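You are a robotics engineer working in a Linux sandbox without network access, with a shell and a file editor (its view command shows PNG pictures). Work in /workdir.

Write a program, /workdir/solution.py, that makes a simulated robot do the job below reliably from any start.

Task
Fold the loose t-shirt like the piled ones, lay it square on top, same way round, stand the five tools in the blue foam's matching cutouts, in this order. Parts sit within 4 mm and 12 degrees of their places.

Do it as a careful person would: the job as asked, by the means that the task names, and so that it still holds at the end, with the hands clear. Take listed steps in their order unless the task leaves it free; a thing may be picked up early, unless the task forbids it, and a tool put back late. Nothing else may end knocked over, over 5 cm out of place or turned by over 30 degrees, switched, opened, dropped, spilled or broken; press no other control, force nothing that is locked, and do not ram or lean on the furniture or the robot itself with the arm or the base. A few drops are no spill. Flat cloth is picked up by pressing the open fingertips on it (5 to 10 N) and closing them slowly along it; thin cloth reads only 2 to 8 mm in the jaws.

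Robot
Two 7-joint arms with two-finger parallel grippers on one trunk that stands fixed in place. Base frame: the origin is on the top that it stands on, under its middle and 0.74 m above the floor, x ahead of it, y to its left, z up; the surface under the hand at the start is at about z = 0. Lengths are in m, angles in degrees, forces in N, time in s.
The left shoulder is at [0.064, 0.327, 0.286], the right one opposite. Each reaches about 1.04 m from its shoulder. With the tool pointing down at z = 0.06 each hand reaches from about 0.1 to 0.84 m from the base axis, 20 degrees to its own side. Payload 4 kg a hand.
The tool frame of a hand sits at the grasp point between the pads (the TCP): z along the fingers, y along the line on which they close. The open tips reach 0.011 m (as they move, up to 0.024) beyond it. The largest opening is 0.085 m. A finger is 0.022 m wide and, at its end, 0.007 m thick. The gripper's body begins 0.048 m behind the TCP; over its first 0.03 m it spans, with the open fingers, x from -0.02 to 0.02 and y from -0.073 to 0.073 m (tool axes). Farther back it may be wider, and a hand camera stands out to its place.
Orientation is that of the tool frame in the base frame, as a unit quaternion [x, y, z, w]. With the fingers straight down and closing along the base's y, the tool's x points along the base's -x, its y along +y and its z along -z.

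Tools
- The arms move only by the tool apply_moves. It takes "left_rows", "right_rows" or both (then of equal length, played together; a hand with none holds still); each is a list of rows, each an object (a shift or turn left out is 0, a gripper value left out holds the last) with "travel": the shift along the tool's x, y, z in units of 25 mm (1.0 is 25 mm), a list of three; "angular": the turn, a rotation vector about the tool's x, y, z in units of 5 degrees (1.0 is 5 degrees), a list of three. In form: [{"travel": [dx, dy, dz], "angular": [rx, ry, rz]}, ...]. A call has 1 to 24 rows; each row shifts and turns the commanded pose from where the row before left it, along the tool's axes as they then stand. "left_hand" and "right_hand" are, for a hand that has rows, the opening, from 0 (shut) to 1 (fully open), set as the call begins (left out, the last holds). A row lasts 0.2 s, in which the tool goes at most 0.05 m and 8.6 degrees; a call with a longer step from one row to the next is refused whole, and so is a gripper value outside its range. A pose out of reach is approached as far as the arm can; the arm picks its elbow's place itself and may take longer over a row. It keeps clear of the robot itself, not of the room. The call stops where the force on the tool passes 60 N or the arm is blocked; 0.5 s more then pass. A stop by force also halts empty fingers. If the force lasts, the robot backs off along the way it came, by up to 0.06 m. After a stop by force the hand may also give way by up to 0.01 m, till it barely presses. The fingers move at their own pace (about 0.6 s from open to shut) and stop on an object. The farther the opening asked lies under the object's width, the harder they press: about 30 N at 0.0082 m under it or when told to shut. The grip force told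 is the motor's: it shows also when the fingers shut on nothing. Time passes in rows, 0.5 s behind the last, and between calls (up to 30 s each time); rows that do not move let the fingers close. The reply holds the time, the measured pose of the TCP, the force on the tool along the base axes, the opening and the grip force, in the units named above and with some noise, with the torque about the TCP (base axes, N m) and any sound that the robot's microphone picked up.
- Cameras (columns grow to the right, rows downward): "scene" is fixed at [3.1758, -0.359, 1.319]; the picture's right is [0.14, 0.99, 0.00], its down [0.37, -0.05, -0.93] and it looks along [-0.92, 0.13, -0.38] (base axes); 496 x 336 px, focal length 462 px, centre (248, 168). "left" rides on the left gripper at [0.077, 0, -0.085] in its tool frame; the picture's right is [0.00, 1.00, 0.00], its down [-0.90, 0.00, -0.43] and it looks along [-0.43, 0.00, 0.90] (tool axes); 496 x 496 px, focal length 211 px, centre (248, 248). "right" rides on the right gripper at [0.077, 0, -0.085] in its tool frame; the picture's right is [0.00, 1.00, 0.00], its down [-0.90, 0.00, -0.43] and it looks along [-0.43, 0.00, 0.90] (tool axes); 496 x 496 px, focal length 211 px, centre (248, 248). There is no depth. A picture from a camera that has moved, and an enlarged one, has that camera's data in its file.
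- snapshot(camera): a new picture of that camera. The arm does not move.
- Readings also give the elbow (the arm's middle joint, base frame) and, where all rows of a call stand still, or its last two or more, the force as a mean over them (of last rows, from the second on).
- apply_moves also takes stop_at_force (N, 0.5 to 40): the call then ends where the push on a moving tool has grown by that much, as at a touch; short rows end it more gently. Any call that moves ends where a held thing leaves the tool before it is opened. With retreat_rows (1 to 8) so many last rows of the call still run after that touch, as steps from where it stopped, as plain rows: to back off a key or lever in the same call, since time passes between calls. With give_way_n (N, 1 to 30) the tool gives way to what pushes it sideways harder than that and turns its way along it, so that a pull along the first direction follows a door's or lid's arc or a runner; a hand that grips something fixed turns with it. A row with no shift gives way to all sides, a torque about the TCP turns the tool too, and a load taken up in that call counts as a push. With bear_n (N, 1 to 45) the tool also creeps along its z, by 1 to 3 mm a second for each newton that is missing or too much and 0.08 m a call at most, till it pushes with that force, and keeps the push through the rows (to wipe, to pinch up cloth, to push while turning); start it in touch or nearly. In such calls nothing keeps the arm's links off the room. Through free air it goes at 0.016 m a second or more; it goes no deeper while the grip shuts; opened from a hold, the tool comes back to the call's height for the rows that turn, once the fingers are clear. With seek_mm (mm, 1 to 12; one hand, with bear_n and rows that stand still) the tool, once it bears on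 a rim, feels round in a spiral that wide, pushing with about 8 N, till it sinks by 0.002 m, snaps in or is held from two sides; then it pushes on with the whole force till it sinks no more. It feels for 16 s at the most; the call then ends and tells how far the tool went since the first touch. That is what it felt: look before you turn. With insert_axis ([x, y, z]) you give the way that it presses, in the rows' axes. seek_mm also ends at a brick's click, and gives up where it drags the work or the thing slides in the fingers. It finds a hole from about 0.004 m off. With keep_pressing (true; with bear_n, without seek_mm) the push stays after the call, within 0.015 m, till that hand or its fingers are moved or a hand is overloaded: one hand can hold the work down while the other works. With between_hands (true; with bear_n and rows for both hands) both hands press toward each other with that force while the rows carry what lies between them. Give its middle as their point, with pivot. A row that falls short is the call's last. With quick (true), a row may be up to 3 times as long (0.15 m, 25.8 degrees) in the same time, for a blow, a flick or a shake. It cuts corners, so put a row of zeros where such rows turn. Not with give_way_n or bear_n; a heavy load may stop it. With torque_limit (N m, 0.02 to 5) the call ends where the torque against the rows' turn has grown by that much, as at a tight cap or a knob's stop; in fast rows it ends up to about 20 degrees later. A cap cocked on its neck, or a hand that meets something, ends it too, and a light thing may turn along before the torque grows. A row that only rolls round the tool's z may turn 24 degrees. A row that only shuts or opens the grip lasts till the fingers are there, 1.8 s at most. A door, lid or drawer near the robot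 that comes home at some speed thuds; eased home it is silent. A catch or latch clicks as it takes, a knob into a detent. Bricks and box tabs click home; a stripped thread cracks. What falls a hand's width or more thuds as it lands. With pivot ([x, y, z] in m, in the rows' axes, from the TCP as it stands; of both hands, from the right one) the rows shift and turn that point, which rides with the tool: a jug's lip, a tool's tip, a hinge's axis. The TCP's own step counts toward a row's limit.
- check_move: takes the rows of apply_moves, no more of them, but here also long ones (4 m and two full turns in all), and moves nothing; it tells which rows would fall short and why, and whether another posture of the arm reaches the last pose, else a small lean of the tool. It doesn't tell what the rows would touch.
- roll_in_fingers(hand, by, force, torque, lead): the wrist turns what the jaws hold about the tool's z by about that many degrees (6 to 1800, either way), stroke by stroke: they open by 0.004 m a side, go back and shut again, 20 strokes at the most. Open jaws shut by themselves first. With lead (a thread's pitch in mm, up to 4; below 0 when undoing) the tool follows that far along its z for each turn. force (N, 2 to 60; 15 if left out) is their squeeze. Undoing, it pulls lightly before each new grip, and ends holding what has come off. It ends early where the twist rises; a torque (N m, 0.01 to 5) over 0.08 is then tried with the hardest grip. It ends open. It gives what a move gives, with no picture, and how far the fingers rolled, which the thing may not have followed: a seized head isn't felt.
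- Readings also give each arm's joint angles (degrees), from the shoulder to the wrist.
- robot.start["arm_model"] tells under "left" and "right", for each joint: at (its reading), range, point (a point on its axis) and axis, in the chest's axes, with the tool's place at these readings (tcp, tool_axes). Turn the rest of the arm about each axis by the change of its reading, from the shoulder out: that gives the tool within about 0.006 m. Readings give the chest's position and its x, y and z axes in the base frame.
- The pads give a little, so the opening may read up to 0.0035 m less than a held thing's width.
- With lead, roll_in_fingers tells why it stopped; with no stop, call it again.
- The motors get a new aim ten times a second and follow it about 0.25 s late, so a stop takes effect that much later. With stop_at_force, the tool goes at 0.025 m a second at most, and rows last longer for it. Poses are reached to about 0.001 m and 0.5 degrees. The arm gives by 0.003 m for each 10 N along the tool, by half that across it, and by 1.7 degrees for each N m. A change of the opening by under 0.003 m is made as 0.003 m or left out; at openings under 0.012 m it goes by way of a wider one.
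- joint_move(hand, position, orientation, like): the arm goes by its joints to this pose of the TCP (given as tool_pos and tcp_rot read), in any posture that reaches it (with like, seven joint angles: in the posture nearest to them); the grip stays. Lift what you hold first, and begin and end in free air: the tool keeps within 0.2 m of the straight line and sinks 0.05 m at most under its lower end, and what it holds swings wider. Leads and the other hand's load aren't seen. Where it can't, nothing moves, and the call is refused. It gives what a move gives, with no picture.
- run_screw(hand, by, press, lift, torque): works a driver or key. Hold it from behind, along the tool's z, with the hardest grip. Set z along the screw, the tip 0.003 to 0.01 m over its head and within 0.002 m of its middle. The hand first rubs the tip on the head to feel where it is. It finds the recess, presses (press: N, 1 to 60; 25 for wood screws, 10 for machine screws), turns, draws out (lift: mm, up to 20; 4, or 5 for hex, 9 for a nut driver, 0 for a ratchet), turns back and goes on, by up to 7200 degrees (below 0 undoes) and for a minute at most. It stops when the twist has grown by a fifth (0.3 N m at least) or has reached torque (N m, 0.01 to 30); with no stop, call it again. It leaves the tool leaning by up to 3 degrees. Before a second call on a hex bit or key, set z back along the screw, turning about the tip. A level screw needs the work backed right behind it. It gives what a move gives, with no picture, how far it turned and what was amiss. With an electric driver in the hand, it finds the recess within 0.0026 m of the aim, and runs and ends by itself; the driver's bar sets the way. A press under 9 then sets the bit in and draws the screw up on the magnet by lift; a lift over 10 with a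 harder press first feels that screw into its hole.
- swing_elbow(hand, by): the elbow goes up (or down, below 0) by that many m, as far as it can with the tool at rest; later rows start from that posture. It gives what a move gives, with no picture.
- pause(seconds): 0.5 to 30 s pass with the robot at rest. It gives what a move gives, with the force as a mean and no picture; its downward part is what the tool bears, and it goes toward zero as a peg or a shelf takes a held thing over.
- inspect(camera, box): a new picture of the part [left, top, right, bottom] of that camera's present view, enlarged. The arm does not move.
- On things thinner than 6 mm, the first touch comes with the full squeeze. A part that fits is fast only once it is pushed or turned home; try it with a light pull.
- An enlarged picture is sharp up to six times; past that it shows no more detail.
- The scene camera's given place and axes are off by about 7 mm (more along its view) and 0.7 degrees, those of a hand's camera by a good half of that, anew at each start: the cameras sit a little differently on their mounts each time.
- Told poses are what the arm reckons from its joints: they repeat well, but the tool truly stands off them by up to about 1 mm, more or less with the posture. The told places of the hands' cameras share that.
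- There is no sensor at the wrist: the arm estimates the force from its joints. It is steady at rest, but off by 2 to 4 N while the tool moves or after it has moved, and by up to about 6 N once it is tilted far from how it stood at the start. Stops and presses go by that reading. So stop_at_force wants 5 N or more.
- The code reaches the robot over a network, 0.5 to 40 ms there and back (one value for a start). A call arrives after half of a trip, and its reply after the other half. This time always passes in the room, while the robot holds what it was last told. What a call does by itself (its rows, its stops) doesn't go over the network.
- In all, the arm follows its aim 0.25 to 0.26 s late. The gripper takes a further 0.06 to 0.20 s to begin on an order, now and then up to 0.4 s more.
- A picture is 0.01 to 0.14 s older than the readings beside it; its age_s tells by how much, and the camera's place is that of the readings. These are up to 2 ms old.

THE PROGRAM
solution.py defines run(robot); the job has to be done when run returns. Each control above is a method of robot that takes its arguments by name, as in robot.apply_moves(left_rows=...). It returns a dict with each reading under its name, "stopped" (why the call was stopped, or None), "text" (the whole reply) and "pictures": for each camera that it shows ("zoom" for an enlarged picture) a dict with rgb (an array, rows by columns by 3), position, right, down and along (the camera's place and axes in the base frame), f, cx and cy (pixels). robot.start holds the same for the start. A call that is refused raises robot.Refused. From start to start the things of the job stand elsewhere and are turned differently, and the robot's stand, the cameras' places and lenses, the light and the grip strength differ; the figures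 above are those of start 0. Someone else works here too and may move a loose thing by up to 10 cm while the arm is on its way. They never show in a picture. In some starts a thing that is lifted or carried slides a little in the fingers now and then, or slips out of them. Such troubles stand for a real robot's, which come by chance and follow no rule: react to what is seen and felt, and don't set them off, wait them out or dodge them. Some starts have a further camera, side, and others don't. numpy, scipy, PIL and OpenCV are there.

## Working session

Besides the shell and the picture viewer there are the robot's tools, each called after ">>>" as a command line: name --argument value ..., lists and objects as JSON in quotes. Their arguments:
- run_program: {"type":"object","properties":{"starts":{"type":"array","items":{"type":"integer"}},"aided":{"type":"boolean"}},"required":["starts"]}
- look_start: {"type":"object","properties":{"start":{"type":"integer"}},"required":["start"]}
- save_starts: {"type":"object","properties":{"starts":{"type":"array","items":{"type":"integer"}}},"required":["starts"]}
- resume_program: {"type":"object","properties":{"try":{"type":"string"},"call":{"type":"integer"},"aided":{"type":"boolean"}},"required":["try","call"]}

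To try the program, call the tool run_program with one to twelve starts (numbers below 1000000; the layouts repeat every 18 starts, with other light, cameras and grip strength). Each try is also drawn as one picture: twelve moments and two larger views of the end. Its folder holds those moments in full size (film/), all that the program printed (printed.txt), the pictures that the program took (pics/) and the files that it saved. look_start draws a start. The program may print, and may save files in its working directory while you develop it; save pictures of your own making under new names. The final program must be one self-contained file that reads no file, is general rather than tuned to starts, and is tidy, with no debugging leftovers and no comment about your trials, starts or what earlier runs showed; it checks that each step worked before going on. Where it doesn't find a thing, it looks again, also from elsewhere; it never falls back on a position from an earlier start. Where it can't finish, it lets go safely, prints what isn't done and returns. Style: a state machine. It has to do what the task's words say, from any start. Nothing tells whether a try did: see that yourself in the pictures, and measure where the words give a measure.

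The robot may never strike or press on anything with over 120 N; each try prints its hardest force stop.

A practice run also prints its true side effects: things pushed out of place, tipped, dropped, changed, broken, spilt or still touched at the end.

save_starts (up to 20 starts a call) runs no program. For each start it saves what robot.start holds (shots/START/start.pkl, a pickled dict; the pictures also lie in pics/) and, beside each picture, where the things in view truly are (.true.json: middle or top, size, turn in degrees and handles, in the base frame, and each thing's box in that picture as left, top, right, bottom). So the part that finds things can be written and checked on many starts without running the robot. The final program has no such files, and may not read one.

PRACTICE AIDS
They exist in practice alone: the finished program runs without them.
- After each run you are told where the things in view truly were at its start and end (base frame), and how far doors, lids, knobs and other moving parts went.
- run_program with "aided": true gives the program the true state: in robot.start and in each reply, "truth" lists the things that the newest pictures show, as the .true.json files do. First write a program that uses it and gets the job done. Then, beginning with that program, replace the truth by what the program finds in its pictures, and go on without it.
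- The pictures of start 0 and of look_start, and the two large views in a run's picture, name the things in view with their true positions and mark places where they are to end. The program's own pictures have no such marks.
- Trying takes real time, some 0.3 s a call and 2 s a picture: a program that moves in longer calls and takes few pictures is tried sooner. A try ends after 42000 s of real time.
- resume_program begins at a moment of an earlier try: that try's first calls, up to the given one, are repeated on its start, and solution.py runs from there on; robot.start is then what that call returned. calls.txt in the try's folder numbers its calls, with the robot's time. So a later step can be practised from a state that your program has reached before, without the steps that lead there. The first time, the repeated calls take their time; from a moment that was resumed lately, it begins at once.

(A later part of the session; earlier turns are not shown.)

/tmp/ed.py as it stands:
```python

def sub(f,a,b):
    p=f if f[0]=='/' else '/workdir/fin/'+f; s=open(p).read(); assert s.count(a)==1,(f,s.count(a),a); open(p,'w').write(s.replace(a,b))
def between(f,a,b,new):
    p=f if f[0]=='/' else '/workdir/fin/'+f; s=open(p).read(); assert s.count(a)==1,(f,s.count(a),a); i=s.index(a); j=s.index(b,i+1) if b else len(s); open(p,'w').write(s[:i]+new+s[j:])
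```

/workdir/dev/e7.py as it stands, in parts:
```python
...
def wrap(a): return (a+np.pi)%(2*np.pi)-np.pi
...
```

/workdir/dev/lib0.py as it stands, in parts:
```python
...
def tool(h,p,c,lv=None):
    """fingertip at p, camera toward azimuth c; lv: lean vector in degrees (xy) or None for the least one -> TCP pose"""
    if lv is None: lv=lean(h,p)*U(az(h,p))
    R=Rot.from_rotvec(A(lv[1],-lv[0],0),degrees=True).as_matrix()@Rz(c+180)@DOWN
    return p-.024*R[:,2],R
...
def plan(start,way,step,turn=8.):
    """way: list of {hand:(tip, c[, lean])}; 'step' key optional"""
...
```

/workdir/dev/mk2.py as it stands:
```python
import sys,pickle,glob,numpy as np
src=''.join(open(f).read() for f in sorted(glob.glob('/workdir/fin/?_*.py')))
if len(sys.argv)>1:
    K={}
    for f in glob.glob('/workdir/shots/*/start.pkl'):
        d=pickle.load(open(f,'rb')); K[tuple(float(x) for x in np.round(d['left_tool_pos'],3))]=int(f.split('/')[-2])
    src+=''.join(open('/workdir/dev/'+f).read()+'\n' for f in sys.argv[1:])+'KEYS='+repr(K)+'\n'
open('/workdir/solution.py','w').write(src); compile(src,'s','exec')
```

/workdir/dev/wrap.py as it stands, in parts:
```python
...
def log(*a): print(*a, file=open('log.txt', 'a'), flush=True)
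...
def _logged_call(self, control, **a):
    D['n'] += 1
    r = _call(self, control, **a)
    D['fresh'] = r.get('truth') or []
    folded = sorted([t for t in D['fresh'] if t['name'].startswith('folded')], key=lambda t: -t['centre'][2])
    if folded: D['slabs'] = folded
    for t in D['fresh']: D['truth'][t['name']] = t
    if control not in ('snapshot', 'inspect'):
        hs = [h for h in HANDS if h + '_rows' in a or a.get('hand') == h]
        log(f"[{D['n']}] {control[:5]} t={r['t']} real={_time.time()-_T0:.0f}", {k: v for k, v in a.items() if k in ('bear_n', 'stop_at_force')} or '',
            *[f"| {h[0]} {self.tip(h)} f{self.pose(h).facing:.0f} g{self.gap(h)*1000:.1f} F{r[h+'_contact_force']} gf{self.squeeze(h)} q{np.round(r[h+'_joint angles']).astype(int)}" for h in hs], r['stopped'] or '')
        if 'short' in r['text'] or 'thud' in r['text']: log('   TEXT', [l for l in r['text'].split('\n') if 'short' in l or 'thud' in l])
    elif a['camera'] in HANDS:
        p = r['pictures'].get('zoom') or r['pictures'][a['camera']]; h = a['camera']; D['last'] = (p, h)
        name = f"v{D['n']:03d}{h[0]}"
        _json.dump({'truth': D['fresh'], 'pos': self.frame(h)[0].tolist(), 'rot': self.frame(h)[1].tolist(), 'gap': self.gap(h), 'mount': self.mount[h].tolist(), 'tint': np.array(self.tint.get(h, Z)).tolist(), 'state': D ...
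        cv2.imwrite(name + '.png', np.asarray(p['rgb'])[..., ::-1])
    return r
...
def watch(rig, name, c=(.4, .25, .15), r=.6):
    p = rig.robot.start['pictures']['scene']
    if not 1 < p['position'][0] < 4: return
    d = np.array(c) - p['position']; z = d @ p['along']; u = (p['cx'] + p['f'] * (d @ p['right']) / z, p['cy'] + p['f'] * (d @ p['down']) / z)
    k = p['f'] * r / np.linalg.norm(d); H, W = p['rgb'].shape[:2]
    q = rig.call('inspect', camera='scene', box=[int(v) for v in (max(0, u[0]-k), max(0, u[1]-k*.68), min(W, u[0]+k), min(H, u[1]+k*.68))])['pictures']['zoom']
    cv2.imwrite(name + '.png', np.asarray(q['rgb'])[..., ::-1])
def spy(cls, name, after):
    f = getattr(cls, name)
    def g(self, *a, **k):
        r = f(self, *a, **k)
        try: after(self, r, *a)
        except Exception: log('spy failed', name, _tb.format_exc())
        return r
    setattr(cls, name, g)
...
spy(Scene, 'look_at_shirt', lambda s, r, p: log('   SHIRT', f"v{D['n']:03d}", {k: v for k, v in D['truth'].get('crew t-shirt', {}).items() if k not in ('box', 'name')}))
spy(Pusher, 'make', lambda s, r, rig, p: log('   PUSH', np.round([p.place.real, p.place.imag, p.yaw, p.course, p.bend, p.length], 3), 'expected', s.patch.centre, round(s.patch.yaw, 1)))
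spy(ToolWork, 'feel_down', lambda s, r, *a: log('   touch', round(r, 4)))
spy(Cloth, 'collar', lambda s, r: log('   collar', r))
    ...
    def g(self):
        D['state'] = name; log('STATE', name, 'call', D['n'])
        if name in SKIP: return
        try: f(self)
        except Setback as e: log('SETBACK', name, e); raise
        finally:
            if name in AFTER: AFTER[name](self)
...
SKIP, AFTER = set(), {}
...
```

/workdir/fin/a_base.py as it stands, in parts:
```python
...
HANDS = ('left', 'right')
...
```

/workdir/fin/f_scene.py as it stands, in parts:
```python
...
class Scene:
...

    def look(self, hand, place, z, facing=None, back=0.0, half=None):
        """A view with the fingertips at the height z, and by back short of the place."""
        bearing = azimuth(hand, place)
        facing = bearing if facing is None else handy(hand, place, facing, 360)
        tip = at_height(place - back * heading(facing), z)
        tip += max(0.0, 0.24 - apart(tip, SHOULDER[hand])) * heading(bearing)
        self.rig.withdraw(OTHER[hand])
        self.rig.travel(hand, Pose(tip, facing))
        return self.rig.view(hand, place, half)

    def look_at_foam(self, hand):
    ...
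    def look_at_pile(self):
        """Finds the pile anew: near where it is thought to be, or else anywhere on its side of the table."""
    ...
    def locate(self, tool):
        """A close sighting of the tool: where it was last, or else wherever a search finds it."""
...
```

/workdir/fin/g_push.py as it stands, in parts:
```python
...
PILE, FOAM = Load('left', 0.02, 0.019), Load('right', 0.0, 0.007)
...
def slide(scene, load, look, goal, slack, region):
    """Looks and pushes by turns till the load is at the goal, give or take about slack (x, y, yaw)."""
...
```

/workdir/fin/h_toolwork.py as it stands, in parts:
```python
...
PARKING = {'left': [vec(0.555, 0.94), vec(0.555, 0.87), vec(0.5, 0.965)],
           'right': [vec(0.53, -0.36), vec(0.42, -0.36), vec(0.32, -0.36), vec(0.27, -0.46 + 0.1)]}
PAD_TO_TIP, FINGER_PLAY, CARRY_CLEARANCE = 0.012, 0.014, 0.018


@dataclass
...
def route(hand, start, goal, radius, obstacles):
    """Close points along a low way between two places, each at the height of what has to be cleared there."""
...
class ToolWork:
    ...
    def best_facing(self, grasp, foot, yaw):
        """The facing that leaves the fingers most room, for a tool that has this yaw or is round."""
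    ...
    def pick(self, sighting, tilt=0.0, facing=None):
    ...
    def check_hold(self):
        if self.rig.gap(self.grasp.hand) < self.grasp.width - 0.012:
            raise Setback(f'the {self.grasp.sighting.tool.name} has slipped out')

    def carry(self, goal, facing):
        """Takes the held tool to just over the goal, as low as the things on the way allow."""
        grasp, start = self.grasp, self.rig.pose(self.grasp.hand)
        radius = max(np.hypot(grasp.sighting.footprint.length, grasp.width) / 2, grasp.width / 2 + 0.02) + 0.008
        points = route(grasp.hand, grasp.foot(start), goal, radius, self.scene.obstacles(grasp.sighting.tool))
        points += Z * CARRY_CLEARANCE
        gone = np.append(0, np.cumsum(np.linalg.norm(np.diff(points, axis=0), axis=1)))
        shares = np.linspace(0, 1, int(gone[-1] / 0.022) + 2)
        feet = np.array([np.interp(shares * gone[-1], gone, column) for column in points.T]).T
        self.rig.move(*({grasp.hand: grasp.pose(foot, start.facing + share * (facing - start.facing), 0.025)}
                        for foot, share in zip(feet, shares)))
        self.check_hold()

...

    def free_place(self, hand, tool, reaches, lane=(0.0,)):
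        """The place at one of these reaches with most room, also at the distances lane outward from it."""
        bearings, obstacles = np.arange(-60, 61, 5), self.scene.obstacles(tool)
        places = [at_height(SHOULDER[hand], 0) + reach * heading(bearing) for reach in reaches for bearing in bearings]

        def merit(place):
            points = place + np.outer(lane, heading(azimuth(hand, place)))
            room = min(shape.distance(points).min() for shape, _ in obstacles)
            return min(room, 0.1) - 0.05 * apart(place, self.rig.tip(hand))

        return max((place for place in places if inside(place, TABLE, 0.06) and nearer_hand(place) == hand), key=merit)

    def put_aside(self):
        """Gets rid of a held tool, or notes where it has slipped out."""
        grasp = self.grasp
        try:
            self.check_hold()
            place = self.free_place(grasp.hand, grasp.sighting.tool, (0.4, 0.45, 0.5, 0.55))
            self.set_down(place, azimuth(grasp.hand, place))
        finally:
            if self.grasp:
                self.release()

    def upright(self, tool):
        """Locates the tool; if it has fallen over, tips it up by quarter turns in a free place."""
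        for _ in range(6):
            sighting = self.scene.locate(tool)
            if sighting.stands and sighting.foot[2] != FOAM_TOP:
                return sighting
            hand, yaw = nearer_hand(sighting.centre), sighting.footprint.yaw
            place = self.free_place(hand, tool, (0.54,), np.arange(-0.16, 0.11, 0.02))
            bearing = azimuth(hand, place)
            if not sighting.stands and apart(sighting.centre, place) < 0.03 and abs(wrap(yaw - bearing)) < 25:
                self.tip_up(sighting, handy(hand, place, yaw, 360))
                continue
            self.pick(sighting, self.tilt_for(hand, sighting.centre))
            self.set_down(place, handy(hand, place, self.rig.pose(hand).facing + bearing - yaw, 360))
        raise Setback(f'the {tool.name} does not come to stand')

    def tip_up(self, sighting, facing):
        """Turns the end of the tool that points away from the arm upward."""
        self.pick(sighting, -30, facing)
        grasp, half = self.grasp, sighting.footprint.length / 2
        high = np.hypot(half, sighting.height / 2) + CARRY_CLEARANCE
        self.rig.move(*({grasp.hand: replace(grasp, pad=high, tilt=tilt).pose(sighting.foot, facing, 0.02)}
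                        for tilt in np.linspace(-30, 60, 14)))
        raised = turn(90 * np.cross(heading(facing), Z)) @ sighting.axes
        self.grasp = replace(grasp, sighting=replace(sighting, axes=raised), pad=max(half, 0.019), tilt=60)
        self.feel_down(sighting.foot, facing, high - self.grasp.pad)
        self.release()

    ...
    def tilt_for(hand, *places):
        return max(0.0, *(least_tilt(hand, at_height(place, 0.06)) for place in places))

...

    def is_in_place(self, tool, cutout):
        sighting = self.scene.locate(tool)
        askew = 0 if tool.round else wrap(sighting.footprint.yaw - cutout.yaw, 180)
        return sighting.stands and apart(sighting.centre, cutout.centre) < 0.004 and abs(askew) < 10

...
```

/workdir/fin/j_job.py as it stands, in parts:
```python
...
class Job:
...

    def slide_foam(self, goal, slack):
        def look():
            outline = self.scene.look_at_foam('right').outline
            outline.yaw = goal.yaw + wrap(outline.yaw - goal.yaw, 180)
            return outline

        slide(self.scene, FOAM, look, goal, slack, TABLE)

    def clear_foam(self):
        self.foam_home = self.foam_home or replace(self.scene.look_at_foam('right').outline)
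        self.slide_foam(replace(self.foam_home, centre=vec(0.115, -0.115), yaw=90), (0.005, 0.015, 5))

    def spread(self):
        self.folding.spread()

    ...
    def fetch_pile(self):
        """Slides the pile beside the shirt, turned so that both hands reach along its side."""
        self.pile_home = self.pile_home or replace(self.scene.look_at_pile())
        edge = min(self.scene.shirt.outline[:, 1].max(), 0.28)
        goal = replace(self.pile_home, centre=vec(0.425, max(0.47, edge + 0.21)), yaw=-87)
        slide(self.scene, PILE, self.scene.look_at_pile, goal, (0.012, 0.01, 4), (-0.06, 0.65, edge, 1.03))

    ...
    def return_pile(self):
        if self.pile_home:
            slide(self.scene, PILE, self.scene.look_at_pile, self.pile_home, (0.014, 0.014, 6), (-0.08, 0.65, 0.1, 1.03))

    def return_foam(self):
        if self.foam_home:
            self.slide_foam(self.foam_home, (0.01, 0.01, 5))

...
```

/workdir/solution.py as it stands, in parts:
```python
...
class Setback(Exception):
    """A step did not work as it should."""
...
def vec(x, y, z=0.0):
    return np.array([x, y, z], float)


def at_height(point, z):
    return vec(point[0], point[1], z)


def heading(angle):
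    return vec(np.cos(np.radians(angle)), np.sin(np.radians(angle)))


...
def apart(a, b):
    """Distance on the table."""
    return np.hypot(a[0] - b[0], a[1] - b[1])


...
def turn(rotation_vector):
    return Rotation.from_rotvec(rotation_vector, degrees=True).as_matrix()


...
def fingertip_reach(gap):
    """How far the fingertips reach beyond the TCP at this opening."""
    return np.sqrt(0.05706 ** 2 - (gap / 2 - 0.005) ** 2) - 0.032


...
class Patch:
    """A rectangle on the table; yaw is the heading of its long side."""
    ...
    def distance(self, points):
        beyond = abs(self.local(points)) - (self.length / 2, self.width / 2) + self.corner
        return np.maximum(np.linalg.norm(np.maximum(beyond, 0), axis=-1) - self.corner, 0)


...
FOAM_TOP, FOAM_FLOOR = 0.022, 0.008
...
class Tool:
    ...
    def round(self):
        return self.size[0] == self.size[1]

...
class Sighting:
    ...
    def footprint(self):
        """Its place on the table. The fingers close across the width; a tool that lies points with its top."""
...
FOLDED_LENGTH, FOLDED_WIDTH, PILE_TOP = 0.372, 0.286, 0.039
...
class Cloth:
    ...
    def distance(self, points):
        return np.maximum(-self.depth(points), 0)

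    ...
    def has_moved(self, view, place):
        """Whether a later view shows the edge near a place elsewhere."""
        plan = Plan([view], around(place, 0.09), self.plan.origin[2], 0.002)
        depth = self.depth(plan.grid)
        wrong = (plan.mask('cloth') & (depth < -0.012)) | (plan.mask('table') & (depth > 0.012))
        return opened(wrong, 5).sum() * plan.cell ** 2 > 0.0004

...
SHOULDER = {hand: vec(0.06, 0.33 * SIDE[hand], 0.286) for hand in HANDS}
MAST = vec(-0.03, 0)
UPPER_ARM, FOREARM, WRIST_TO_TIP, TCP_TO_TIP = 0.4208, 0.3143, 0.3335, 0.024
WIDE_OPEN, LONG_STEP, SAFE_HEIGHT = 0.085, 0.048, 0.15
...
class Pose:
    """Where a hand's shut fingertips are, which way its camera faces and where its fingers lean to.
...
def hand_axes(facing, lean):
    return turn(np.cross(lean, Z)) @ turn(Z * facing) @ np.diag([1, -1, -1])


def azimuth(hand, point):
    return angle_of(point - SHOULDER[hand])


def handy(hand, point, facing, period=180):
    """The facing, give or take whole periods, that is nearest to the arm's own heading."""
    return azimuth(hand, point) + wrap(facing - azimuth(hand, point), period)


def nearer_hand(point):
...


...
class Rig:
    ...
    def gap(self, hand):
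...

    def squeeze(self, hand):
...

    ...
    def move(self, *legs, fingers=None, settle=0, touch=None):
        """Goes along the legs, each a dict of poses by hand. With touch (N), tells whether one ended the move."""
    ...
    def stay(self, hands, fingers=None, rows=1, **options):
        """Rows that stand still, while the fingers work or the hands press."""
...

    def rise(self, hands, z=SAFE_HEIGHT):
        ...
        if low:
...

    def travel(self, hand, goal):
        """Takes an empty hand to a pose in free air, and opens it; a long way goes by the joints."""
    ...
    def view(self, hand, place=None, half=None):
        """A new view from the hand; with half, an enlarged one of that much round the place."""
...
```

```bash
cd /tmp; python3 - <<'E'
from ed import *
sub('f_scene.py','''    def look(self, hand, place, z,''','''    def foam_leeway(self):
        """(shape, height) of what the foam and the tools in it may take up, should someone move it."""
        outline = self.foam.outline
        tops = [s.foot[2] + s.height for s in self.sightings.values() if outline.distance(s.centre) == 0]
        return Patch(outline.centre, outline.yaw, outline.length + 0.2, outline.width + 0.2, 0.1), max([FOAM_TOP, *tops])

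    def look(self, hand, place, z,''')

sub('h_toolwork.py',", vec(0.27, -0.46 + 0.1)]}","]}")
between('h_toolwork.py','    def carry(self','    def free_place(','''    def carry(self, goal, facing, *further_obstacles):
        """Takes the held tool to over the goal, as low as the things on the way allow."""
        grasp, start = self.grasp, self.rig.pose(self.grasp.hand)
        radius = max(np.hypot(grasp.sighting.footprint.length, grasp.width) / 2, grasp.width / 2 + 0.02) + 0.008
        obstacles = [*self.scene.obstacles(grasp.sighting.tool), *further_obstacles]
        points = route(grasp.hand, grasp.foot(start), goal, radius, obstacles) + Z * CARRY_CLEARANCE
        points = np.vstack([grasp.foot(start), points])
        gone = np.append(0, np.cumsum(np.linalg.norm(np.diff(points, axis=0), axis=1)))
        shares = np.linspace(0, 1, int(gone[-1] / 0.022) + 2)[1:]
        feet = np.array([np.interp(shares * gone[-1], gone, column) for column in points.T]).T
        turning = np.clip((shares * gone[-1] - gone[1]) / (gone[-1] - gone[1] + 1e-9), 0, 1)
        self.rig.move(*({grasp.hand: grasp.pose(foot, start.facing + share * (facing - start.facing), 0.025)}
                        for foot, share in zip(feet, turning)))
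        self.check_hold()

    def feel_down(self, foot, facing):
        """Lowers the held tool till it touches; gives the height that its foot should have then."""
        hand = self.grasp.hand
        over = at_height(foot, self.grasp.foot(self.rig.pose(hand))[2])
        self.rig.move({hand: self.grasp.pose(over, facing)})
        self.rig.move({hand: self.grasp.pose(over, facing)},
                      {hand: self.grasp.pose(foot - 0.006 * Z, facing, 0.004)}, touch=6)
        self.check_hold()
        return self.grasp.foot(self.rig.pose(hand))[2]

    def release(self):
        """Opens the fingers a little and draws them off; notes where the tool should be now."""
        grasp, self.grasp = self.grasp, None
        pose, old = self.rig.pose(grasp.hand), grasp.sighting
        axes = turn(Z * (pose.facing - old.footprint.yaw)) @ old.axes
        self.scene.sightings[old.tool.name] = Sighting(old.tool, grasp.foot(pose) + Z * old.height / 2, axes)
        self.rig.stay([grasp.hand], fingers=max(self.rig.gap(grasp.hand), grasp.width - 0.007) + FINGER_PLAY)
        back = pose.tip - 0.055 * hand_axes(pose.facing, pose.lean)[:, 2]
        self.rig.move({grasp.hand: replace(pose, tip=back)}, {grasp.hand: Pose(at_height(back, SAFE_HEIGHT))})

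    def set_down(self, place, facing, *further_obstacles):
        self.carry(place, facing, *further_obstacles)
        self.feel_down(place, facing)
        self.release()

''')
sub('h_toolwork.py',"np.arange(-60, 61, 5), self.scene.obstacles(tool)","np.arange(-60, 61, 5), [*self.scene.obstacles(tool), self.scene.foam_leeway()]")
sub('h_toolwork.py',"self.set_down(place, azimuth(grasp.hand, place))\n        finally","self.set_down(place, azimuth(grasp.hand, place), self.scene.foam_leeway())\n        finally")
sub('h_toolwork.py','''"""Locates the tool; if it has fallen over, tips it up by quarter turns in a free place."""''','''"""Locates the tool and sees that it stands on the table: if it lies, it is tipped up in a free place."""''')
sub('h_toolwork.py',"sighting.stands and sighting.foot[2] != FOAM_TOP","sighting.stands and self.scene.foam.outline.distance(sighting.centre) > 0")
sub('h_toolwork.py',"self.feel_down(sighting.foot, facing, high - self.grasp.pad)","self.feel_down(sighting.foot, facing)")
between('h_toolwork.py','    def is_in_place(',None,'''    def check_foam(self, hand):
        if self.scene.foam.has_moved(self.rig.view(hand)):
            raise Setback('the foam has moved')

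    def seat(self, cutout, facing):
        """Lowers the held tool to its cutout's floor. If it has shifted in the fingers, it is tried a bit aside."""
        hand, touches = self.grasp.hand, []
        for along, across in SEARCH_PATTERN:
            self.check_foam(hand)
            foot = at_height(cutout.centre + turn(Z * facing) @ vec(along, across) / 1000, FOAM_FLOOR)
            height = self.feel_down(foot, facing)
            if height < FOAM_TOP - 0.004 or any(height < higher - 0.009 for higher in touches):
                return self.check_foam(hand)
            touches.append(height)
            self.rig.move({hand: self.grasp.pose(at_height(foot, max(touches) + CARRY_CLEARANCE), facing, 0.02)})
        raise Setback(f'the {self.grasp.sighting.tool.name} does not go into its cutout')

    def insert(self, tool):
        """Stands the tool in its cutout, and looks whether it stays there."""
        hand = nearer_hand(self.upright(tool).centre)
        cutout = self.scene.look_at_foam(hand).cutouts.get(tool.name)
        if not cutout:
            raise Setback(f'the cutout for the {tool.name} is not in view')
        sighting = self.upright(tool)
        if nearer_hand(sighting.centre) != hand:
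            raise Setback(f'the {tool.name} has moved')
        self.pick(sighting, self.tilt_for(hand, sighting.centre))
        facing = self.best_facing(self.grasp, at_height(cutout.centre, FOAM_FLOOR), cutout.yaw)
        self.carry(cutout.centre, facing, self.scene.foam_leeway())
        self.seat(cutout, facing)
        self.release()
        sighting = self.scene.locate(tool)
        askew = 0 if tool.round else wrap(sighting.footprint.yaw - cutout.yaw, 180)
        if not sighting.stands or apart(sighting.centre, cutout.centre) > 0.005 or abs(askew) > 10:
            raise Setback(f'the {tool.name} does not stand in its cutout')

    def drag_foam(self, goal, hand='right'):
        """Slides the foam to the goal, holding it by the wall between the level's slot and its edge."""
        for _ in range(4):
            foam = self.scene.look_at_foam(hand)
            outline, slot = foam.outline, foam.cutouts.get('level')
            turned = wrap(goal.yaw - outline.yaw, 180)
            if apart(outline.centre, goal.centre) < 0.006 and abs(turned) < 4:
                return
            if not slot:
                raise Setback('the slot by which the foam is held is not in view')
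            aside = outline.local(slot.centre)[1]
            wall = (outline.width - slot.width) / 2 - abs(aside)
            grip = slot.centre + np.sign(aside) * (slot.width + wall) / 2 * heading(outline.yaw + 90)
            facing, low = handy(hand, grip, outline.yaw), FOAM_FLOOR + 0.0035

            def at(point, z, step, yaw=0.0):
                return {hand: Pose(at_height(point, z), facing + yaw, 0 * Z, step)}

            self.rig.move(at(grip, 0.1, LONG_STEP), at(grip, FOAM_TOP + 0.015, LONG_STEP), fingers=wall + 0.012)
            if self.rig.move(at(grip, FOAM_TOP + 0.015, LONG_STEP), at(grip, low, 0.005), touch=8):
                raise Setback('the fingers came down on the foam')
            self.rig.stay([hand], fingers=wall - 0.005)
            if self.rig.squeeze(hand) < 5:
                raise Setback('the foam is not in the fingers')
            self.rig.move(at(goal.centre + turn(Z * turned) @ (grip - outline.centre), low, 0.02, turned))
            self.rig.stay([hand], fingers=wall + 0.012)
            self.rig.rise([hand])
        raise Setback('the foam does not come to its place')


''')
sub('h_toolwork.py',"PAD_TO_TIP, FINGER_PLAY, CARRY_CLEARANCE = 0.012, 0.014, 0.018\n","""PAD_TO_TIP, FINGER_PLAY, CARRY_CLEARANCE = 0.012, 0.014, 0.018
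SEARCH_PATTERN = [(0, 0), (2.2, 0), (-2.2, 0), (0, 2), (0, -2), (4.4, 0), (-4.4, 0), (6.6, 0), (-6.6, 0), (0, 0)]  # mm
""")

# ---- pusher: pile only
open('/workdir/fin/g_push.py','w').write('''# -------------------------------------------------------------------------- sliding the pile

# The left hand pushes the pile with its two open fingers. Places are complex here, and angles in radians.
HEAVY_END = 0.02        # how far the pile's weight lies from its middle, toward the fold
GYRATION = 0.019        # the squared radius of gyration of that weight
HALF_PILE = np.array([FOLDED_LENGTH, FOLDED_WIDTH]) / 2 - 0.004


def flat(point):
    return point[0] + 1j * point[1]


def spatial(place, z=0.0):
    return vec(place.real, place.imag, z)


@dataclass
class Push:
    """An arc, or an array of arcs, for the middle of the pile's weight."""
    place: complex
    yaw: float
    course: float       # in the pile's own frame
    bend: float
    length: float

    def after(self, share):
        turned = self.bend * self.length * share
        chord = self.length * share * np.sinc(turned / (2 * np.pi))
        return self.place + chord * np.exp(1j * (self.yaw + self.course + turned / 2)), self.yaw + turned

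    def contact(self):
        """Where and along which normal the fingers push, in the pile's frame; their slant, and their miss."""
        edge = np.round(self.course / (np.pi / 2)).astype(int) % 4
        normal = edge * np.pi / 2
        slant = wrap(self.course - normal, 2 * np.pi)
        depth = HALF_PILE[edge % 2] + HEAVY_END * np.cos(normal)
        ideal = -(self.bend * GYRATION + depth * np.sin(slant)) / np.cos(slant) - HEAVY_END * np.sin(normal)
        room = HALF_PILE[1 - edge % 2] - 0.055
        along = np.clip(ideal, -room, room)
        return np.exp(1j * normal) * (1j * along - HALF_PILE[edge % 2]) - HEAVY_END, normal, slant, abs(ideal - along)

    def cost(self, region, posts):
        """High if the pile or the fingers would leave the region or meet a post, given as (point, radius)."""
        point, normal, slant, miss = self.contact()
        excess = [miss - 0.022, abs(slant) / 4 - 0.06]
        for share in np.linspace(0, 1, 6):
            place, yaw = self.after(share)
            ahead = np.exp(1j * yaw)
            fingers = [place + ahead * (point + np.exp(1j * normal) * (side - 0.025)) for side in (0.05j, -0.05j)]
            reach = abs(np.mean(fingers, axis=0) - flat(SHOULDER['left']))
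            excess += [0.2 - reach, reach - 0.7]
            middle = place - ahead * HEAVY_END
            corners = [middle + ahead * flat(HALF_PILE * signs) for signs in ((1, 1), (1, -1), (-1, 1), (-1, -1))]
            for spot in fingers + corners:
                excess += [region[0] - spot.real, spot.real - region[1], region[2] - spot.imag, spot.imag - region[3]]
            for post, radius in posts:
                local = (flat(post) - middle) / ahead
                beyond = np.maximum(abs(np.column_stack([local.real, local.imag])) - HALF_PILE, 0)
                excess += [radius - np.hypot(*beyond.T), *(radius + 0.01 - abs(f - flat(post)) for f in fingers)]
        effort = 0.12 + self.length + 0.8 * slant ** 2 + 2 * miss + 0.004 * self.bend ** 2 * self.length
        return effort + 20 * np.maximum(excess, 0).sum(axis=0)


def first_push(pile, goal, slack, region, posts, samples=12000):
    """The first of the up to three pushes that bring the pile most cheaply within slack of the goal."""
    random = np.random.default_rng(0).uniform
    start = flat(pile.centre + HEAVY_END * heading(pile.yaw)), np.radians(pile.yaw)
    plans = []
    for detours in range(3):
        pushes, (place, yaw) = [], (np.full(samples, value) for value in start)
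        for _ in range(detours):
            course = np.floor(random(0, 4, samples)) * np.pi / 2 + random(-0.24, 0.24, samples)
            pushes.append(Push(place, yaw, course, random(-6, 6, samples), random(0.02, 0.35, samples)))
            place, yaw = pushes[-1].after(1)
        shares = random(-1, 1, (3, samples))
        off = shares * np.array(slack)[:, None]
        end_yaw = np.radians(goal.yaw + off[2])
        shift = flat(goal.centre) + flat(off) + HEAVY_END * np.exp(1j * end_yaw) - place
        turned = wrap(end_yaw - yaw, 2 * np.pi)
        length = abs(shift) / np.sinc(turned / (2 * np.pi))
        pushes.append(Push(place, yaw, np.angle(shift) - yaw - turned / 2, turned / length, length))
        costs = sum(push.cost(region, posts) for push in pushes) + 0.06 * (shares ** 2).sum(axis=0)
        best = np.argmin(costs)
        plans.append((costs[best], Push(*(field[best] for field in vars(pushes[0]).values()))))
    cost, push = min(plans, key=lambda plan: plan[0])
    if cost > 4:
        raise Setback('there is no free way for the pile')
    return push


def make_push(rig, push):
    """Makes the push; gives the place and yaw that the pile should have then."""
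    point, normal, _, _ = push.contact()

    def pose(share, back, z, step=LONG_STEP):
        place, yaw = push.after(share)
        tip = place + np.exp(1j * yaw) * (point - np.exp(1j * normal) * (back + 0.011))
        z += 0.003 + fingertip_reach(WIDE_OPEN) - TCP_TO_TIP
        return Pose(spatial(tip, z), np.degrees(yaw + normal), step=step)

    halfway = pose(0.5, 0, 0)
    flip = handy('left', halfway.tip, halfway.facing) - halfway.facing

    def leg(*arguments):
        goal = pose(*arguments)
        return {'left': replace(goal, facing=goal.facing + flip)}

    rig.travel('left', leg(0, 0.025, SAFE_HEIGHT)['left'])
    rig.move(leg(0, 0.025, 0.085))
    if rig.move(leg(0, 0.025, 0, 0.005), touch=9):
        raise Setback('the fingers came down on something beside the pile')
    shares = np.linspace(0, 1, int(push.length / 0.028) + 2)[1:]
    rig.move(leg(0, 0, 0, 0.0125), *(leg(share, 0, 0, 0.03) for share in shares),
             leg(1, 0.02, 0, 0.03), leg(1, 0.02, SAFE_HEIGHT))
    place, yaw = push.after(1)
    return spatial(place - HEAVY_END * np.exp(1j * yaw)), np.degrees(yaw)


def slide_pile(scene, goal, slack, region):
    """Looks and pushes by turns till the pile is at the goal, give or take about slack (x, y, yaw)."""
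    posts = [(MAST, 0.06), (SHOULDER['left'], 0.075)]
    posts += [(s.centre, s.footprint.length / 2 + 0.015) for s in scene.sightings.values()]
    for _ in range(8):
        pile = scene.look_at_pile()
        off = np.append((pile.centre - goal.centre)[:2], wrap(pile.yaw - goal.yaw))
        if (abs(off) < 1.4 * np.array(slack)).all():
            return
        pile.centre, pile.yaw = make_push(scene.rig, first_push(pile, goal, slack, region, posts))
    raise Setback('the pushes do not bring the pile to its place')


''')
between('j_job.py','    def slide_foam(','    def spread(','''    def clear_foam(self):
        self.foam_home = self.foam_home or self.scene.look_at_foam('right').outline
        self.tools.drag_foam(replace(self.foam_home, centre=vec(0.115, -0.115), yaw=90))

''')
sub('j_job.py',"slide(self.scene, PILE, self.scene.look_at_pile, goal,","slide_pile(self.scene, goal,")
sub('j_job.py',"slide(self.scene, PILE, self.scene.look_at_pile, self.pile_home,","slide_pile(self.scene, self.pile_home,")
sub('j_job.py',"self.slide_foam(self.foam_home, (0.01, 0.01, 5))","self.tools.drag_foam(self.foam_home)")

w='/workdir/dev/wrap.py'
between(w,"spy(Pusher, 'make'","spy(ToolWork, 'feel_down'",'''_make_push = make_push
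def make_push(rig, p):
    r = _make_push(rig, p); log('   PUSH', np.round([p.place.real, p.place.imag, p.yaw, p.course, p.bend, p.length], 3), 'expected', r[0], round(r[1], 1)); return r
spy(Foam, 'has_moved', lambda s, r, v: log('   foam moved?', f"v{D['n']:03d}", r))
spy(Cloth, 'has_moved', lambda s, r, v, p: log('   shirt moved?', f"v{D['n']:03d}", r))
''')
sub(w,"    for t in D['fresh']: D['truth'][t['name']] = t\n","""    for t in D['fresh']:
        o = D['truth'].get(t['name']); g = D['job'].tools.grasp
        if o and 'shirt' not in t['name'] and apart(o['centre'], t['centre']) > .008 and not (g and g.sighting.tool.name in t['name']): log('   MOVED', t['name'], o['centre'], t['centre'], t.get('tilt'))
        D['truth'][t['name']] = t
""")
E
cd /workdir; python3 dev/mk2.py wrap.py x1.py; cat > dev/names.py <<'E'
import ast,sys,builtins
src=open('/workdir/solution.py').read()
t=ast.parse(src)
defined=set(dir(builtins))
for n in ast.walk(t):
    if isinstance(n,(ast.FunctionDef,ast.ClassDef)): defined.add(n.name)
    elif isinstance(n,ast.Name) and isinstance(n.ctx,ast.Store): defined.add(n.id)
    elif isinstance(n,ast.arg): defined.add(n.arg)
    elif isinstance(n,ast.alias): defined.add((n.asname or n.name).split('.')[0])
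    elif isinstance(n,ast.ExceptHandler) and n.name: defined.add(n.name)
print('undefined',{n.id for n in ast.walk(t) if isinstance(n,ast.Name)}-defined)
used={n.id for n in ast.walk(t) if isinstance(n,ast.Name) and isinstance(n.ctx,ast.Load)}|{n.attr for n in ast.walk(t) if isinstance(n,ast.Attribute)}
print('unused',{d for d in defined-set(dir(builtins))-used if not d.startswith('_')})
E
python3 dev/names.py; cat dev/e7.py | head -150
```

```text
undefined set()
unused {'return_foam', 'FAR_LEAN', 'check_fold', 'survey', 'watch', 'stand_tools', 'retire', 'clear_foam', 'park_tools', 'return_pile', 'fetch_pile'}
import json
HS=('left','right'); X,Y,Z=np.eye(3)
def both(C,v,w,z,c):
    c=c if isinstance(c,tuple) else (c,c)
    return {'left':(C+v*w/2+A(0,0,z),c[0]),'right':(C-v*w/2+A(0,0,z),c[1])}
def shot(b,h,name,box=None):
    p=b.zoom(h,box,name) if box is not None else b.snap(h,name); json.dump({'truth':b.truth,'pos':b.pos(h).tolist(),'rot':b.rot(h).tolist(),'gap':b.gap(h)},open(name+'.json','w')); return p
def look2(b,name,y=.1,x=.40,rise=True):
    up=[{h:(tipof(b,h)+A(0,0,.09),None) for h in HS}] if rise else []
    run_way(b,up+[{'left':(A(x,y+.16,.30),0),'right':(A(x,y-.16,.30),0)}],step=.048,tag='survey')
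    P=shot(b,'left',name+'l'),shot(b,'right',name+'r'); b.shirt(); brief(b,name); return P
def line(C,w,pts,c): return [both(A(x,C,0),U(90),w,z,c) for x,z in pts]
def prepare(b):
    T={t['name']:t for t in b.r.start['truth']}
    jm(b,'left',*tool('left',A(.42,.55,.3),30)); jm(b,'right',*tool('right',A(.42,-.15,.3),20))
    shot(b,'left','il'); T.update({t['name']:t for t in b.truth}); shot(b,'right','ir'); T.update({t['name']:t for t in b.truth})
    for n,x in sorted(zip(['earplug jar','pocket tape','pocket level'],[.33,.42,.53]),key=lambda a:T[a[0]]['centre'][1]):
        move_tool(b,'right',T[n],A(x,-.36,0),0)
    for n,y in zip(['lockout padlock','penlight'],[.53,.605]): move_tool(b,'left',T[n],A(-.09,y,0),0)
    p=A(.40,-.105,0)
    run_way(b,[{'right':(p+A(0,0,.15),0)},{'right':(p+A(0,0,-.006),0)},{'right':(p+A(-.2,0,-.006),0),'step':.02},{'right':(p+A(-.19,0,.15),0)},{'left':(A(.25,.6,.2),30)}],step=.048,hands={'right':1})
    brief(b,'prepared'); return T

from scipy.optimize import least_squares
def take(b,T,op=.042,F=7,mode='B'):
    z=.008-(.024-tip(op))
    run_way(b,[{h:(T[h][0]+A(0,0,.06),)+T[h][1:] for h in T},{**{h:(T[h][0]+A(0,0,z),)+T[h][1:] for h in T},'step':.025}],step=.048,hands={h:min(1,op/.085) for h in T},tag='approach')
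    still(b,T,5,bear_n=F); brief(b,'bear')
    if mode=='A': still(b,T,1,bear_n=F,**{h+'_hand':.013/.085 for h in T}); brief(b,'shut first')
    still(b,T,1,bear_n=F,**{h+'_hand':0 for h in T}); brief(b,'shut')
    for k in range(3):
        weak=[h for h in T if b.last[h+'_gripper_force']<15]
        if not weak: break
        if mode=='C' and k==0: b.go(**{h:(b.pos(h)+A(0,0,.003),None) for h in weak}); brief(b,'shut eased'); weak=[h for h in T if b.last[h+'_gripper_force']<15]
        if not weak: break
        kw={'bear_n':4} if mode=='D' else {}
        still(b,weak,1,**kw,**{h+'_hand':max(.0125,b.gap(h)+.004)/.085 for h in weak}); brief(b,'shut open'); still(b,weak,1,**kw,**{h+'_hand':0 for h in weak}); brief(b,'shut again')
    return {h:tipof(b,h)*A(1,1,0) for h in T}
def held(b,tag):
    brief(b,tag); assert min(b.gap(h) for h in HS)>.0012,'lost at '+tag
NECK=np.array([[0,.015],[.04,.011],[.073,0],[.085,.018],[.198,.057]])
def collar(p):
    m,xs,ys=cloth(p,.2,.56,-.26,.28,.003); ok=m.any(0); E=np.stack([xs[m.argmax(0)],ys],1)[ok]
    def res(v):
        d=(E-v[:2])@Rz(v[2])[:2,:2]; return np.where(abs(d[:,1])<.18,d[:,0]-np.interp(abs(d[:,1]),*NECK.T),0)
    r=min((least_squares(res,[E[:,0].min(),y,0],x_scale=[.01,.01,3],loss='soft_l1',f_scale=.003) for y in np.arange(-.06,.08,.02)),key=lambda r:r.cost)
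    log('collar',r.x,np.sqrt((r.fun**2).sum()/360)); return r.x
HALF=A(.18,.139); GYR=.015; HEAVY=.02
def arc(P,phi,kap,L):
    a=kap*L; ch=L*np.sinc(a/2/np.pi); d=P[...,2]+phi+a/2
    return np.stack([P[...,0]+ch*np.cos(d),P[...,1]+ch*np.sin(d),P[...,2]+a],-1)
def wrap(a): return (a+np.pi)%(2*np.pi)-np.pi
def shift(P,d): return np.stack([P[...,0]+d*np.cos(P[...,2]),P[...,1]+d*np.sin(P[...,2]),P[...,2]],-1)
def contact(P,edge,s):
    P=shift(P,-HEAVY); n=P[...,2]+edge*np.pi/2; depth=HALF[edge%2]
    return np.stack([P[...,0]-depth*np.cos(n)-s*np.sin(n),P[...,1]-depth*np.sin(n)+s*np.cos(n)],-1),n
def push_for(P,phi,kap,L,tilt,ymin):
    edge=np.round(phi/(np.pi/2)).astype(int)%4; n=edge*np.pi/2; slant=wrap(phi-n)
    line=-(kap*GYR+(HALF[edge%2]+HEAVY*np.cos(n))*np.sin(slant))/np.cos(slant)-HEAVY*np.sin(n); room=HALF[1-edge%2]-.06; s=np.clip(line,-room,room)
    bad=(abs(slant)>np.radians(14))|(abs(line-s)>.022); cost=.12+L+.8*slant**2+2*abs(line-s)+.004*kap**2*L
    for f in np.linspace(0,1,6):
        Q=arc(P,phi,kap,L*f); tp,n=contact(Q,edge,s); Q=shift(Q,-HEAVY); c,sn=abs(np.cos(Q[:,2])),abs(np.sin(Q[:,2]))
        wr=tp-(.02+.32*np.sin(np.radians(tilt)))*np.stack([np.cos(n),np.sin(n)],-1); r=np.hypot(*(wr-SH['left'][:2]).T)
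        bad|=(r<.24)|(r>.70)|(wr[:,0]<-.06)|(tp[:,1]<ymin)|(np.hypot(*(tp-A(-.09,.56)).T)<.13)
        if f:
            d=SH['left'][:2]-Q[:,:2]; lx=abs(d[:,0]*np.cos(Q[:,2])+d[:,1]*np.sin(Q[:,2])); ly=abs(-d[:,0]*np.sin(Q[:,2])+d[:,1]*np.cos(Q[:,2]))
            bad|=(np.hypot(np.maximum(0,lx-HALF[0]),np.maximum(0,ly-HALF[1]))<.08)|(Q[:,0]>.48)|(Q[:,1]>.83)|(Q[:,0]-c*HALF[0]-sn*HALF[1]<-.05)|(Q[:,1]-sn*HALF[0]-c*HALF[1]<ymin)
    return (edge,s,phi,kap,L),np.where(bad,np.inf,cost)
def plan_push(start,goal,slack,tilt,ymin,N=30000):
    rng=np.random.default_rng(0); best=(np.inf,None)
    for free in range(3):
        P=np.tile(shift(start,HEAVY),(N,1)); cost=np.zeros(N); arcs=[]
        for k in range(free):
            a,c=push_for(P,np.radians(90*rng.integers(0,4,N)+rng.uniform(-14,14,N)),rng.uniform(-7,7,N),rng.uniform(.02,.35,N),tilt,ymin); arcs.append(a); cost+=c; P=arc(P,*a[2:])
        off=rng.uniform(-1,1,(N,3)); d=shift(goal+off*slack,HEAVY)-P; t=wrap(d[:,2]); L=np.hypot(d[:,0],d[:,1])/np.sinc(t/2/np.pi)
        a,c=push_for(P,np.arctan2(d[:,1],d[:,0])-P[:,2]-t/2,t/L,L,tilt,ymin); arcs.append(a); cost+=c+.04*(off**2).sum(1); i=np.argmin(cost)
        if cost[i]<best[0]: best=cost[i],[tuple(v[i] for v in a) for a in arcs]
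    return best[1]
def slab(b,name):
    shot(b,'left',name); S=sorted(things(b,'folded crew t-shirt'),key=lambda t:-t['centre'][2]); log(name,[(t['centre'],t['yaw']) for t in S]); return S
def pile_pose(t,near): return A(*t['centre'][:2],near+wrap(2*(np.radians(t['yaw']-90)-near))/2)
def push_pile(b,P,goal,slack,tilt,ymin,tag):
    for k in range(5):
        go=tool('left',A(P[0]+.0,P[1]-.02,.33),0)
        if k==0: jm(b,'left',*go); b.grip(left=1)
        else: run_way(b,[{'left':(A(P[0],P[1]-.02,.33),0)}],step=.048)
        S=slab(b,f'{tag}{k}'); P=pile_pose(S[0],P[2])
        if (abs(P-goal)<slack*1.4).all(): break
        arcs=plan_push(P,goal,slack,tilt,ymin); log('plan',P,arcs and np.round(arcs,3).tolist())
        if not arcs: break
        e,s,phi,kap,L=arcs[0]; P=shift(P,HEAVY); tp,n=contact(P,e,s); n0=np.degrees(n); mid,nm=contact(arc(P,phi,kap,L/2),e,s)
        c0=near_roll('left',A(*mid,0),np.degrees(nm))-np.degrees(nm)+n0
        def at(Q,back=0.,z=0.):
            tp,n=contact(Q,e,s); u=U(np.degrees(n)); t=np.radians(tilt)
            return {'left':(A(*tp,0)-u*(back+.011*np.cos(t))+Z*(z+.003+.011*np.sin(t))+.013*(u*np.sin(t)-Z*np.cos(t)),c0+np.degrees(n)-n0,u*tilt)}
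        run_way(b,[at(P,.025,.12),at(P,.025,.03),{**at(P,.025),'step':.015},{**at(P),'step':.0125}],step=.048,tag='push in')
        m=int(np.ceil(L/.04)); Q=arc(P,phi,kap,L)
        run_way(b,[at(arc(P,phi,kap,L*(i+1)/m)) for i in range(m)]+[at(Q,.02),{**at(Q,.02,.12),'step':.045}],step=.03,tag='push'); brief(b,'pushed'); P=shift(Q,-HEAVY); log('expected',P)
    return P
# drop, half width, end lean, overshoot, hidden hem, grip mode, return tilt
VAR={0:(.055,.195,0,0,.015,'B',0),1:(.055,.195,25,0,.015,'C',15),3:(.04,.185,0,0,.005,'A',0),4:(.055,.205,0,.015,.015,'D',15),7:(.07,.195,25,.015,.025,'B',0),13:(.055,.185,0,0,.025,'C',15),14:(.04,.205,25,0,.005,'A',0),43:(.055,.215,0,0,.015,'D',15),9:(.07,.195,0,.015,.005,'A',15),187:(.055,.2,0,0,.015,'C',0)}
def run(robot):
    try: job(robot)
    except Exception as e:
        import traceback; log(traceback.format_exc()); print('failed',repr(e)[:80])
def job(robot):
    b=Bot(robot); V=VAR[KEYS[tuple(np.round(robot.start['left_tool_pos'],3))]]; drop,hw,tl,ov,hid,gm,rt=V; log('VAR',V)
    T=prepare(b); home=pile_pose(T['folded crew t-shirt'],0); S=T['crew t-shirt']; cr,cl=np.array(S['own_corners'][:2])*A(1,1,0); v=nrm(cl-cr); u=A(v[1],-v[0],0); c0=np.degrees(np.arctan2(u[1],u[0]))
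    jm(b,'left',*tool('left',A(.44,.42,.3),0)); jm(b,'right',*tool('right',A(.44,.1,.3),0)); shot(b,'left','s0l'); shot(b,'right','s0r')
    pl=cl-v*.012-u*.018; pr=cr+v*.012-u*.012
    run_way(b,[{'left':(A(*pl[:2],.16),c0),'right':(A(*pr[:2],.16),c0)}],step=.048)
    take(b,{'left':(pl,c0),'right':(pr,c0)},mode=gm); M=(pl+pr)/2
    def low(pts):
        W=line(.01,.429,[p[:2] for p in pts],0)
        return [{**w,'right':(w['right'][0]-Z*drop*p[2],0)} for w,p in zip(W,pts)]
    run_way(b,[both(M,v,.37,.06,c0),both(A(.48,.11,0),Y,.41,.28,0)]+low([(.38,.49,.7),(.275,.705,1)]),step=.048,hold=2,tag='lift'); held(b,'hang'); watch(b,'h1',(.3,.05,.35),.7)
    run_way(b,low([(.285,.675,1),(.485,.55,1),(.605,.37,1),(.50,.25,1),(.60,.13,.7),(.54,.05,0)]),step=.04,tag='drape'); held(b,'laid'); b.grip(left=1,right=1); P=look2(b,'s1',.0); watch(b,'w1',(.4,0,.05),.42)
    K=[collar(p) for p in P]; c=(-180,180); dep=np.interp(hw,[.085,.3],[.018,.092])+.018
    G=[A(*k[:2],0)+U(k[2])*dep+U(k[2]+90)*hw*sg for k,sg in zip(K,(1,-1))]; th=np.mean([k[2] for k in K]); c1=(c[0]+max(th,0),c[1]+min(th,0))
    for h,g,a in zip(HS,G,c1): jm(b,h,*tool(h,g+Z*.15,a))
    G=take(b,{h:(g,a) for h,g,a in zip(HS,G,c1)},mode=gm); w=np.linalg.norm(G['left']-G['right']); M=(G['left']+G['right'])/2; yc=-.015
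    run_way(b,[both(M+X*.02,U(90+th),w,.15,c)]+line(yc,w,[(.31,.40),(.23,.635)],c),step=.048,hold=2,tag='lift2'); held(b,'hang2'); watch(b,'h2',(.3,0,.35),.7)
    run_way(b,line(yc,w,[(.25,.59),(.46,.485),(.60,.285),(.45,.15)],c),step=.042,tag='drape2'); held(b,'mid'); P=shot(b,'left','m2l'),shot(b,'right','m2r'); b.shirt()
    hl,hr=[span_x(p,yc+sg*.117,.2,.42)[0] for p,sg in zip(P,(1,-1))]; log('hem',hl,hr); hx=(hl+hr)/2
    xe=np.clip(hx-hid+dep-.029,.24,.33); sk=np.clip((hl-hr)/.234,-.06,.06)*w/2
    def end(x,z): return {h:(A(x+sg*sk,yc+sg*w/2,z),a)+((-X*tl,) if tl else ()) for h,sg,a in zip(HS,(1,-1),c)}
    run_way(b,[end(xe-ov,.045),end(xe,.012)] if ov else [end(xe,.012)],step=.04); watch(b,'d2',(.35,0,.05),.35); b.grip(left=.5,right=.5)
    run_way(b,[{h:(tipof(b,h)+A(0,0,.12),None) for h in HS}],step=.045)
    for h,sg in zip(HS,(1,-1)): jm(b,h,*tool(h,A(.4,yc+sg*.16,.3),0))
    b.grip(left=1,right=1); P=look2(b,'s2',yc,rise=False); watch(b,'w2',(.4,0,.05),.42)
    ya=shirt(b)['neck'][1]-.117; x0,x1=span_x(P[1],ya); log('span',x0,x1); assert x1-x0>.28 and x1<.61,'bad half fold'
    jm(b,'right',*tool('right',A(.45,-.2,.25),175))
    W=push_pile(b,home,A(.425,.47,np.radians(-87)),A(.015,.012,np.radians(5)),0,.265,'pa')
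    xn=max(x0+.018,hr+.014); c=(0,175)
    jm(b,'left',*tool('left',A(xn,ya+.05,.2),c[0]))
    G=take(b,{'left':(A(xn,ya,0),c[0]),'right':(A(x1-.018,ya,0),c[1])},.06,10,gm); shot(b,'left','p3l'); shot(b,'right','p3r')
    M=(G['left']+G['right'])/2; w=np.linalg.norm(G['left']-G['right'])+.003; th=np.degrees(W[2]); d=U(th); n=U(th+90); C=A(*W[:2],0)+d*(.176-.022-w/2)
    cc=lambda a:(c[0]+a,c[1]+a); on=lambda a,z:both(C+n*a,-d,w,z,cc(th)); log('drape',C,w,th)
    run_way(b,[both(M,-X,w,.1,c),both(M+Y*.04,U(135),w,.27,cc(-45)),both(A(.36,.04,0),-d,w,.45,cc(th)),both(A(.3,.17,0),-d,w,.59,cc(th))],step=.045,tag='lift3'); held(b,'lift3')
    run_way(b,[on(-.13,.59)],step=.04,hold=2); brief(b,'hang3'); watch(b,'h3',(.3,.45,.33),.6)
    run_way(b,[on(-.10,.555),on(.163,.32),on(-.115,.054)],step=.04); brief(b,'draped'); watch(b,'d3',(.4,.47,.05),.35)
    b.grip(left=.4,right=.4); run_way(b,[{h:(tipof(b,h)+A(0,0,.12),None) for h in HS},{'right':(A(.42,.1,.25),60)},{'right':(A(.42,-.25,.25),10)}],step=.048); watch(b,'w3',(.4,.47,.05),.3)
    push_pile(b,W,home,A(.01,.01,np.radians(4)),rt,.1,'pb'); watch(b,'w4',(.25,.74,.05),.3)
def dry(f):
    global collar,shirt,span_x,slab,push_pile
    shirt=lambda b: {'own_corners':[[.24,-.21,0],[.24,.27,0]],'neck':[.255,0,0]}
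    span_x=lambda p,y,*a:(.245,.57) if not a else (.26,.4)
    collar=lambda p:A(.3,0,2)
    global pile_pose
    pp=pile_pose; last=[None]; orig=push_pile
```

```bash
cd /workdir; cat > dev/x2.py <<'E'
def shirt_log(tag): log('   T', tag, {k: v for k, v in D['truth'].get('crew t-shirt', {}).items() if k not in ('box', 'name')})
def variant(key):
    global FOLD_GRIP, FOLD_STRETCH
    if key in (2, 5): SKIP.update(['spread','halve','lay_on_pile','check_fold','fetch_pile','return_pile'])
    FOLD_GRIP, FOLD_STRETCH = {0:(.018,.003),1:(.012,.003),3:(.03,.003),4:(.018,-.005),7:(.018,.012),9:(.03,.012),13:(.012,-.005),14:(.03,-.005),43:(.04,.003),187:(.012,.012)}.get(key,(.018,.003))
    log('VAR', FOLD_GRIP, FOLD_STRETCH)
def _draped(s, r, *a):
    D['k'] += 1; shirt_log(f"{D['state']} {D['k']}")
    c = np.mean([s.rig.tip(h) for h in HANDS], axis=0)
    if D['state'] == 'lay_on_pile' and c[1] > .2: watch(s.rig, f"w{D['k']:02d}", (c[0], c[1], c[2] * .6), .3 + c[2] / 2)
spy(Folding, 'drape', _draped)
def oblique(job, tag='o'):
    p = job.scene.pile; rig = job.rig
    watch(rig, 'w' + tag, at_height(p.centre, .05), .3)
    for k, (hand, tip, f) in enumerate((('left', p.centre + .12 * heading(p.yaw + 90) + .14 * Z, p.yaw + 90), ('left', p.centre + .2 * heading(p.yaw) + .14 * Z, p.yaw))):
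        with suppress(Setback):
            rig.travel(hand, Pose(tip, handy(hand, tip, f, 360))); rig.view(hand); log('   oblique', f"v{D['n']:03d}")
    shirt_log('packet'); log('   slabs', D.get('slabs'))
AFTER['check_fold'] = lambda job: None if 'check_fold' in SKIP else oblique(job)
AFTER['retire'] = lambda job: (watch(job.rig, 'wend', (.25, .74, .05), .3), shirt_log('end'))
E
python3 dev/mk2.py wrap.py x2.py; python3 dev/names.py
```

```text
undefined set()
unused {'return_pile', 'park_tools', 'stand_tools', 'clear_foam', 'survey', 'fetch_pile', 'check_fold', 'retire', 'return_foam', 'FAR_LEAN'}
```

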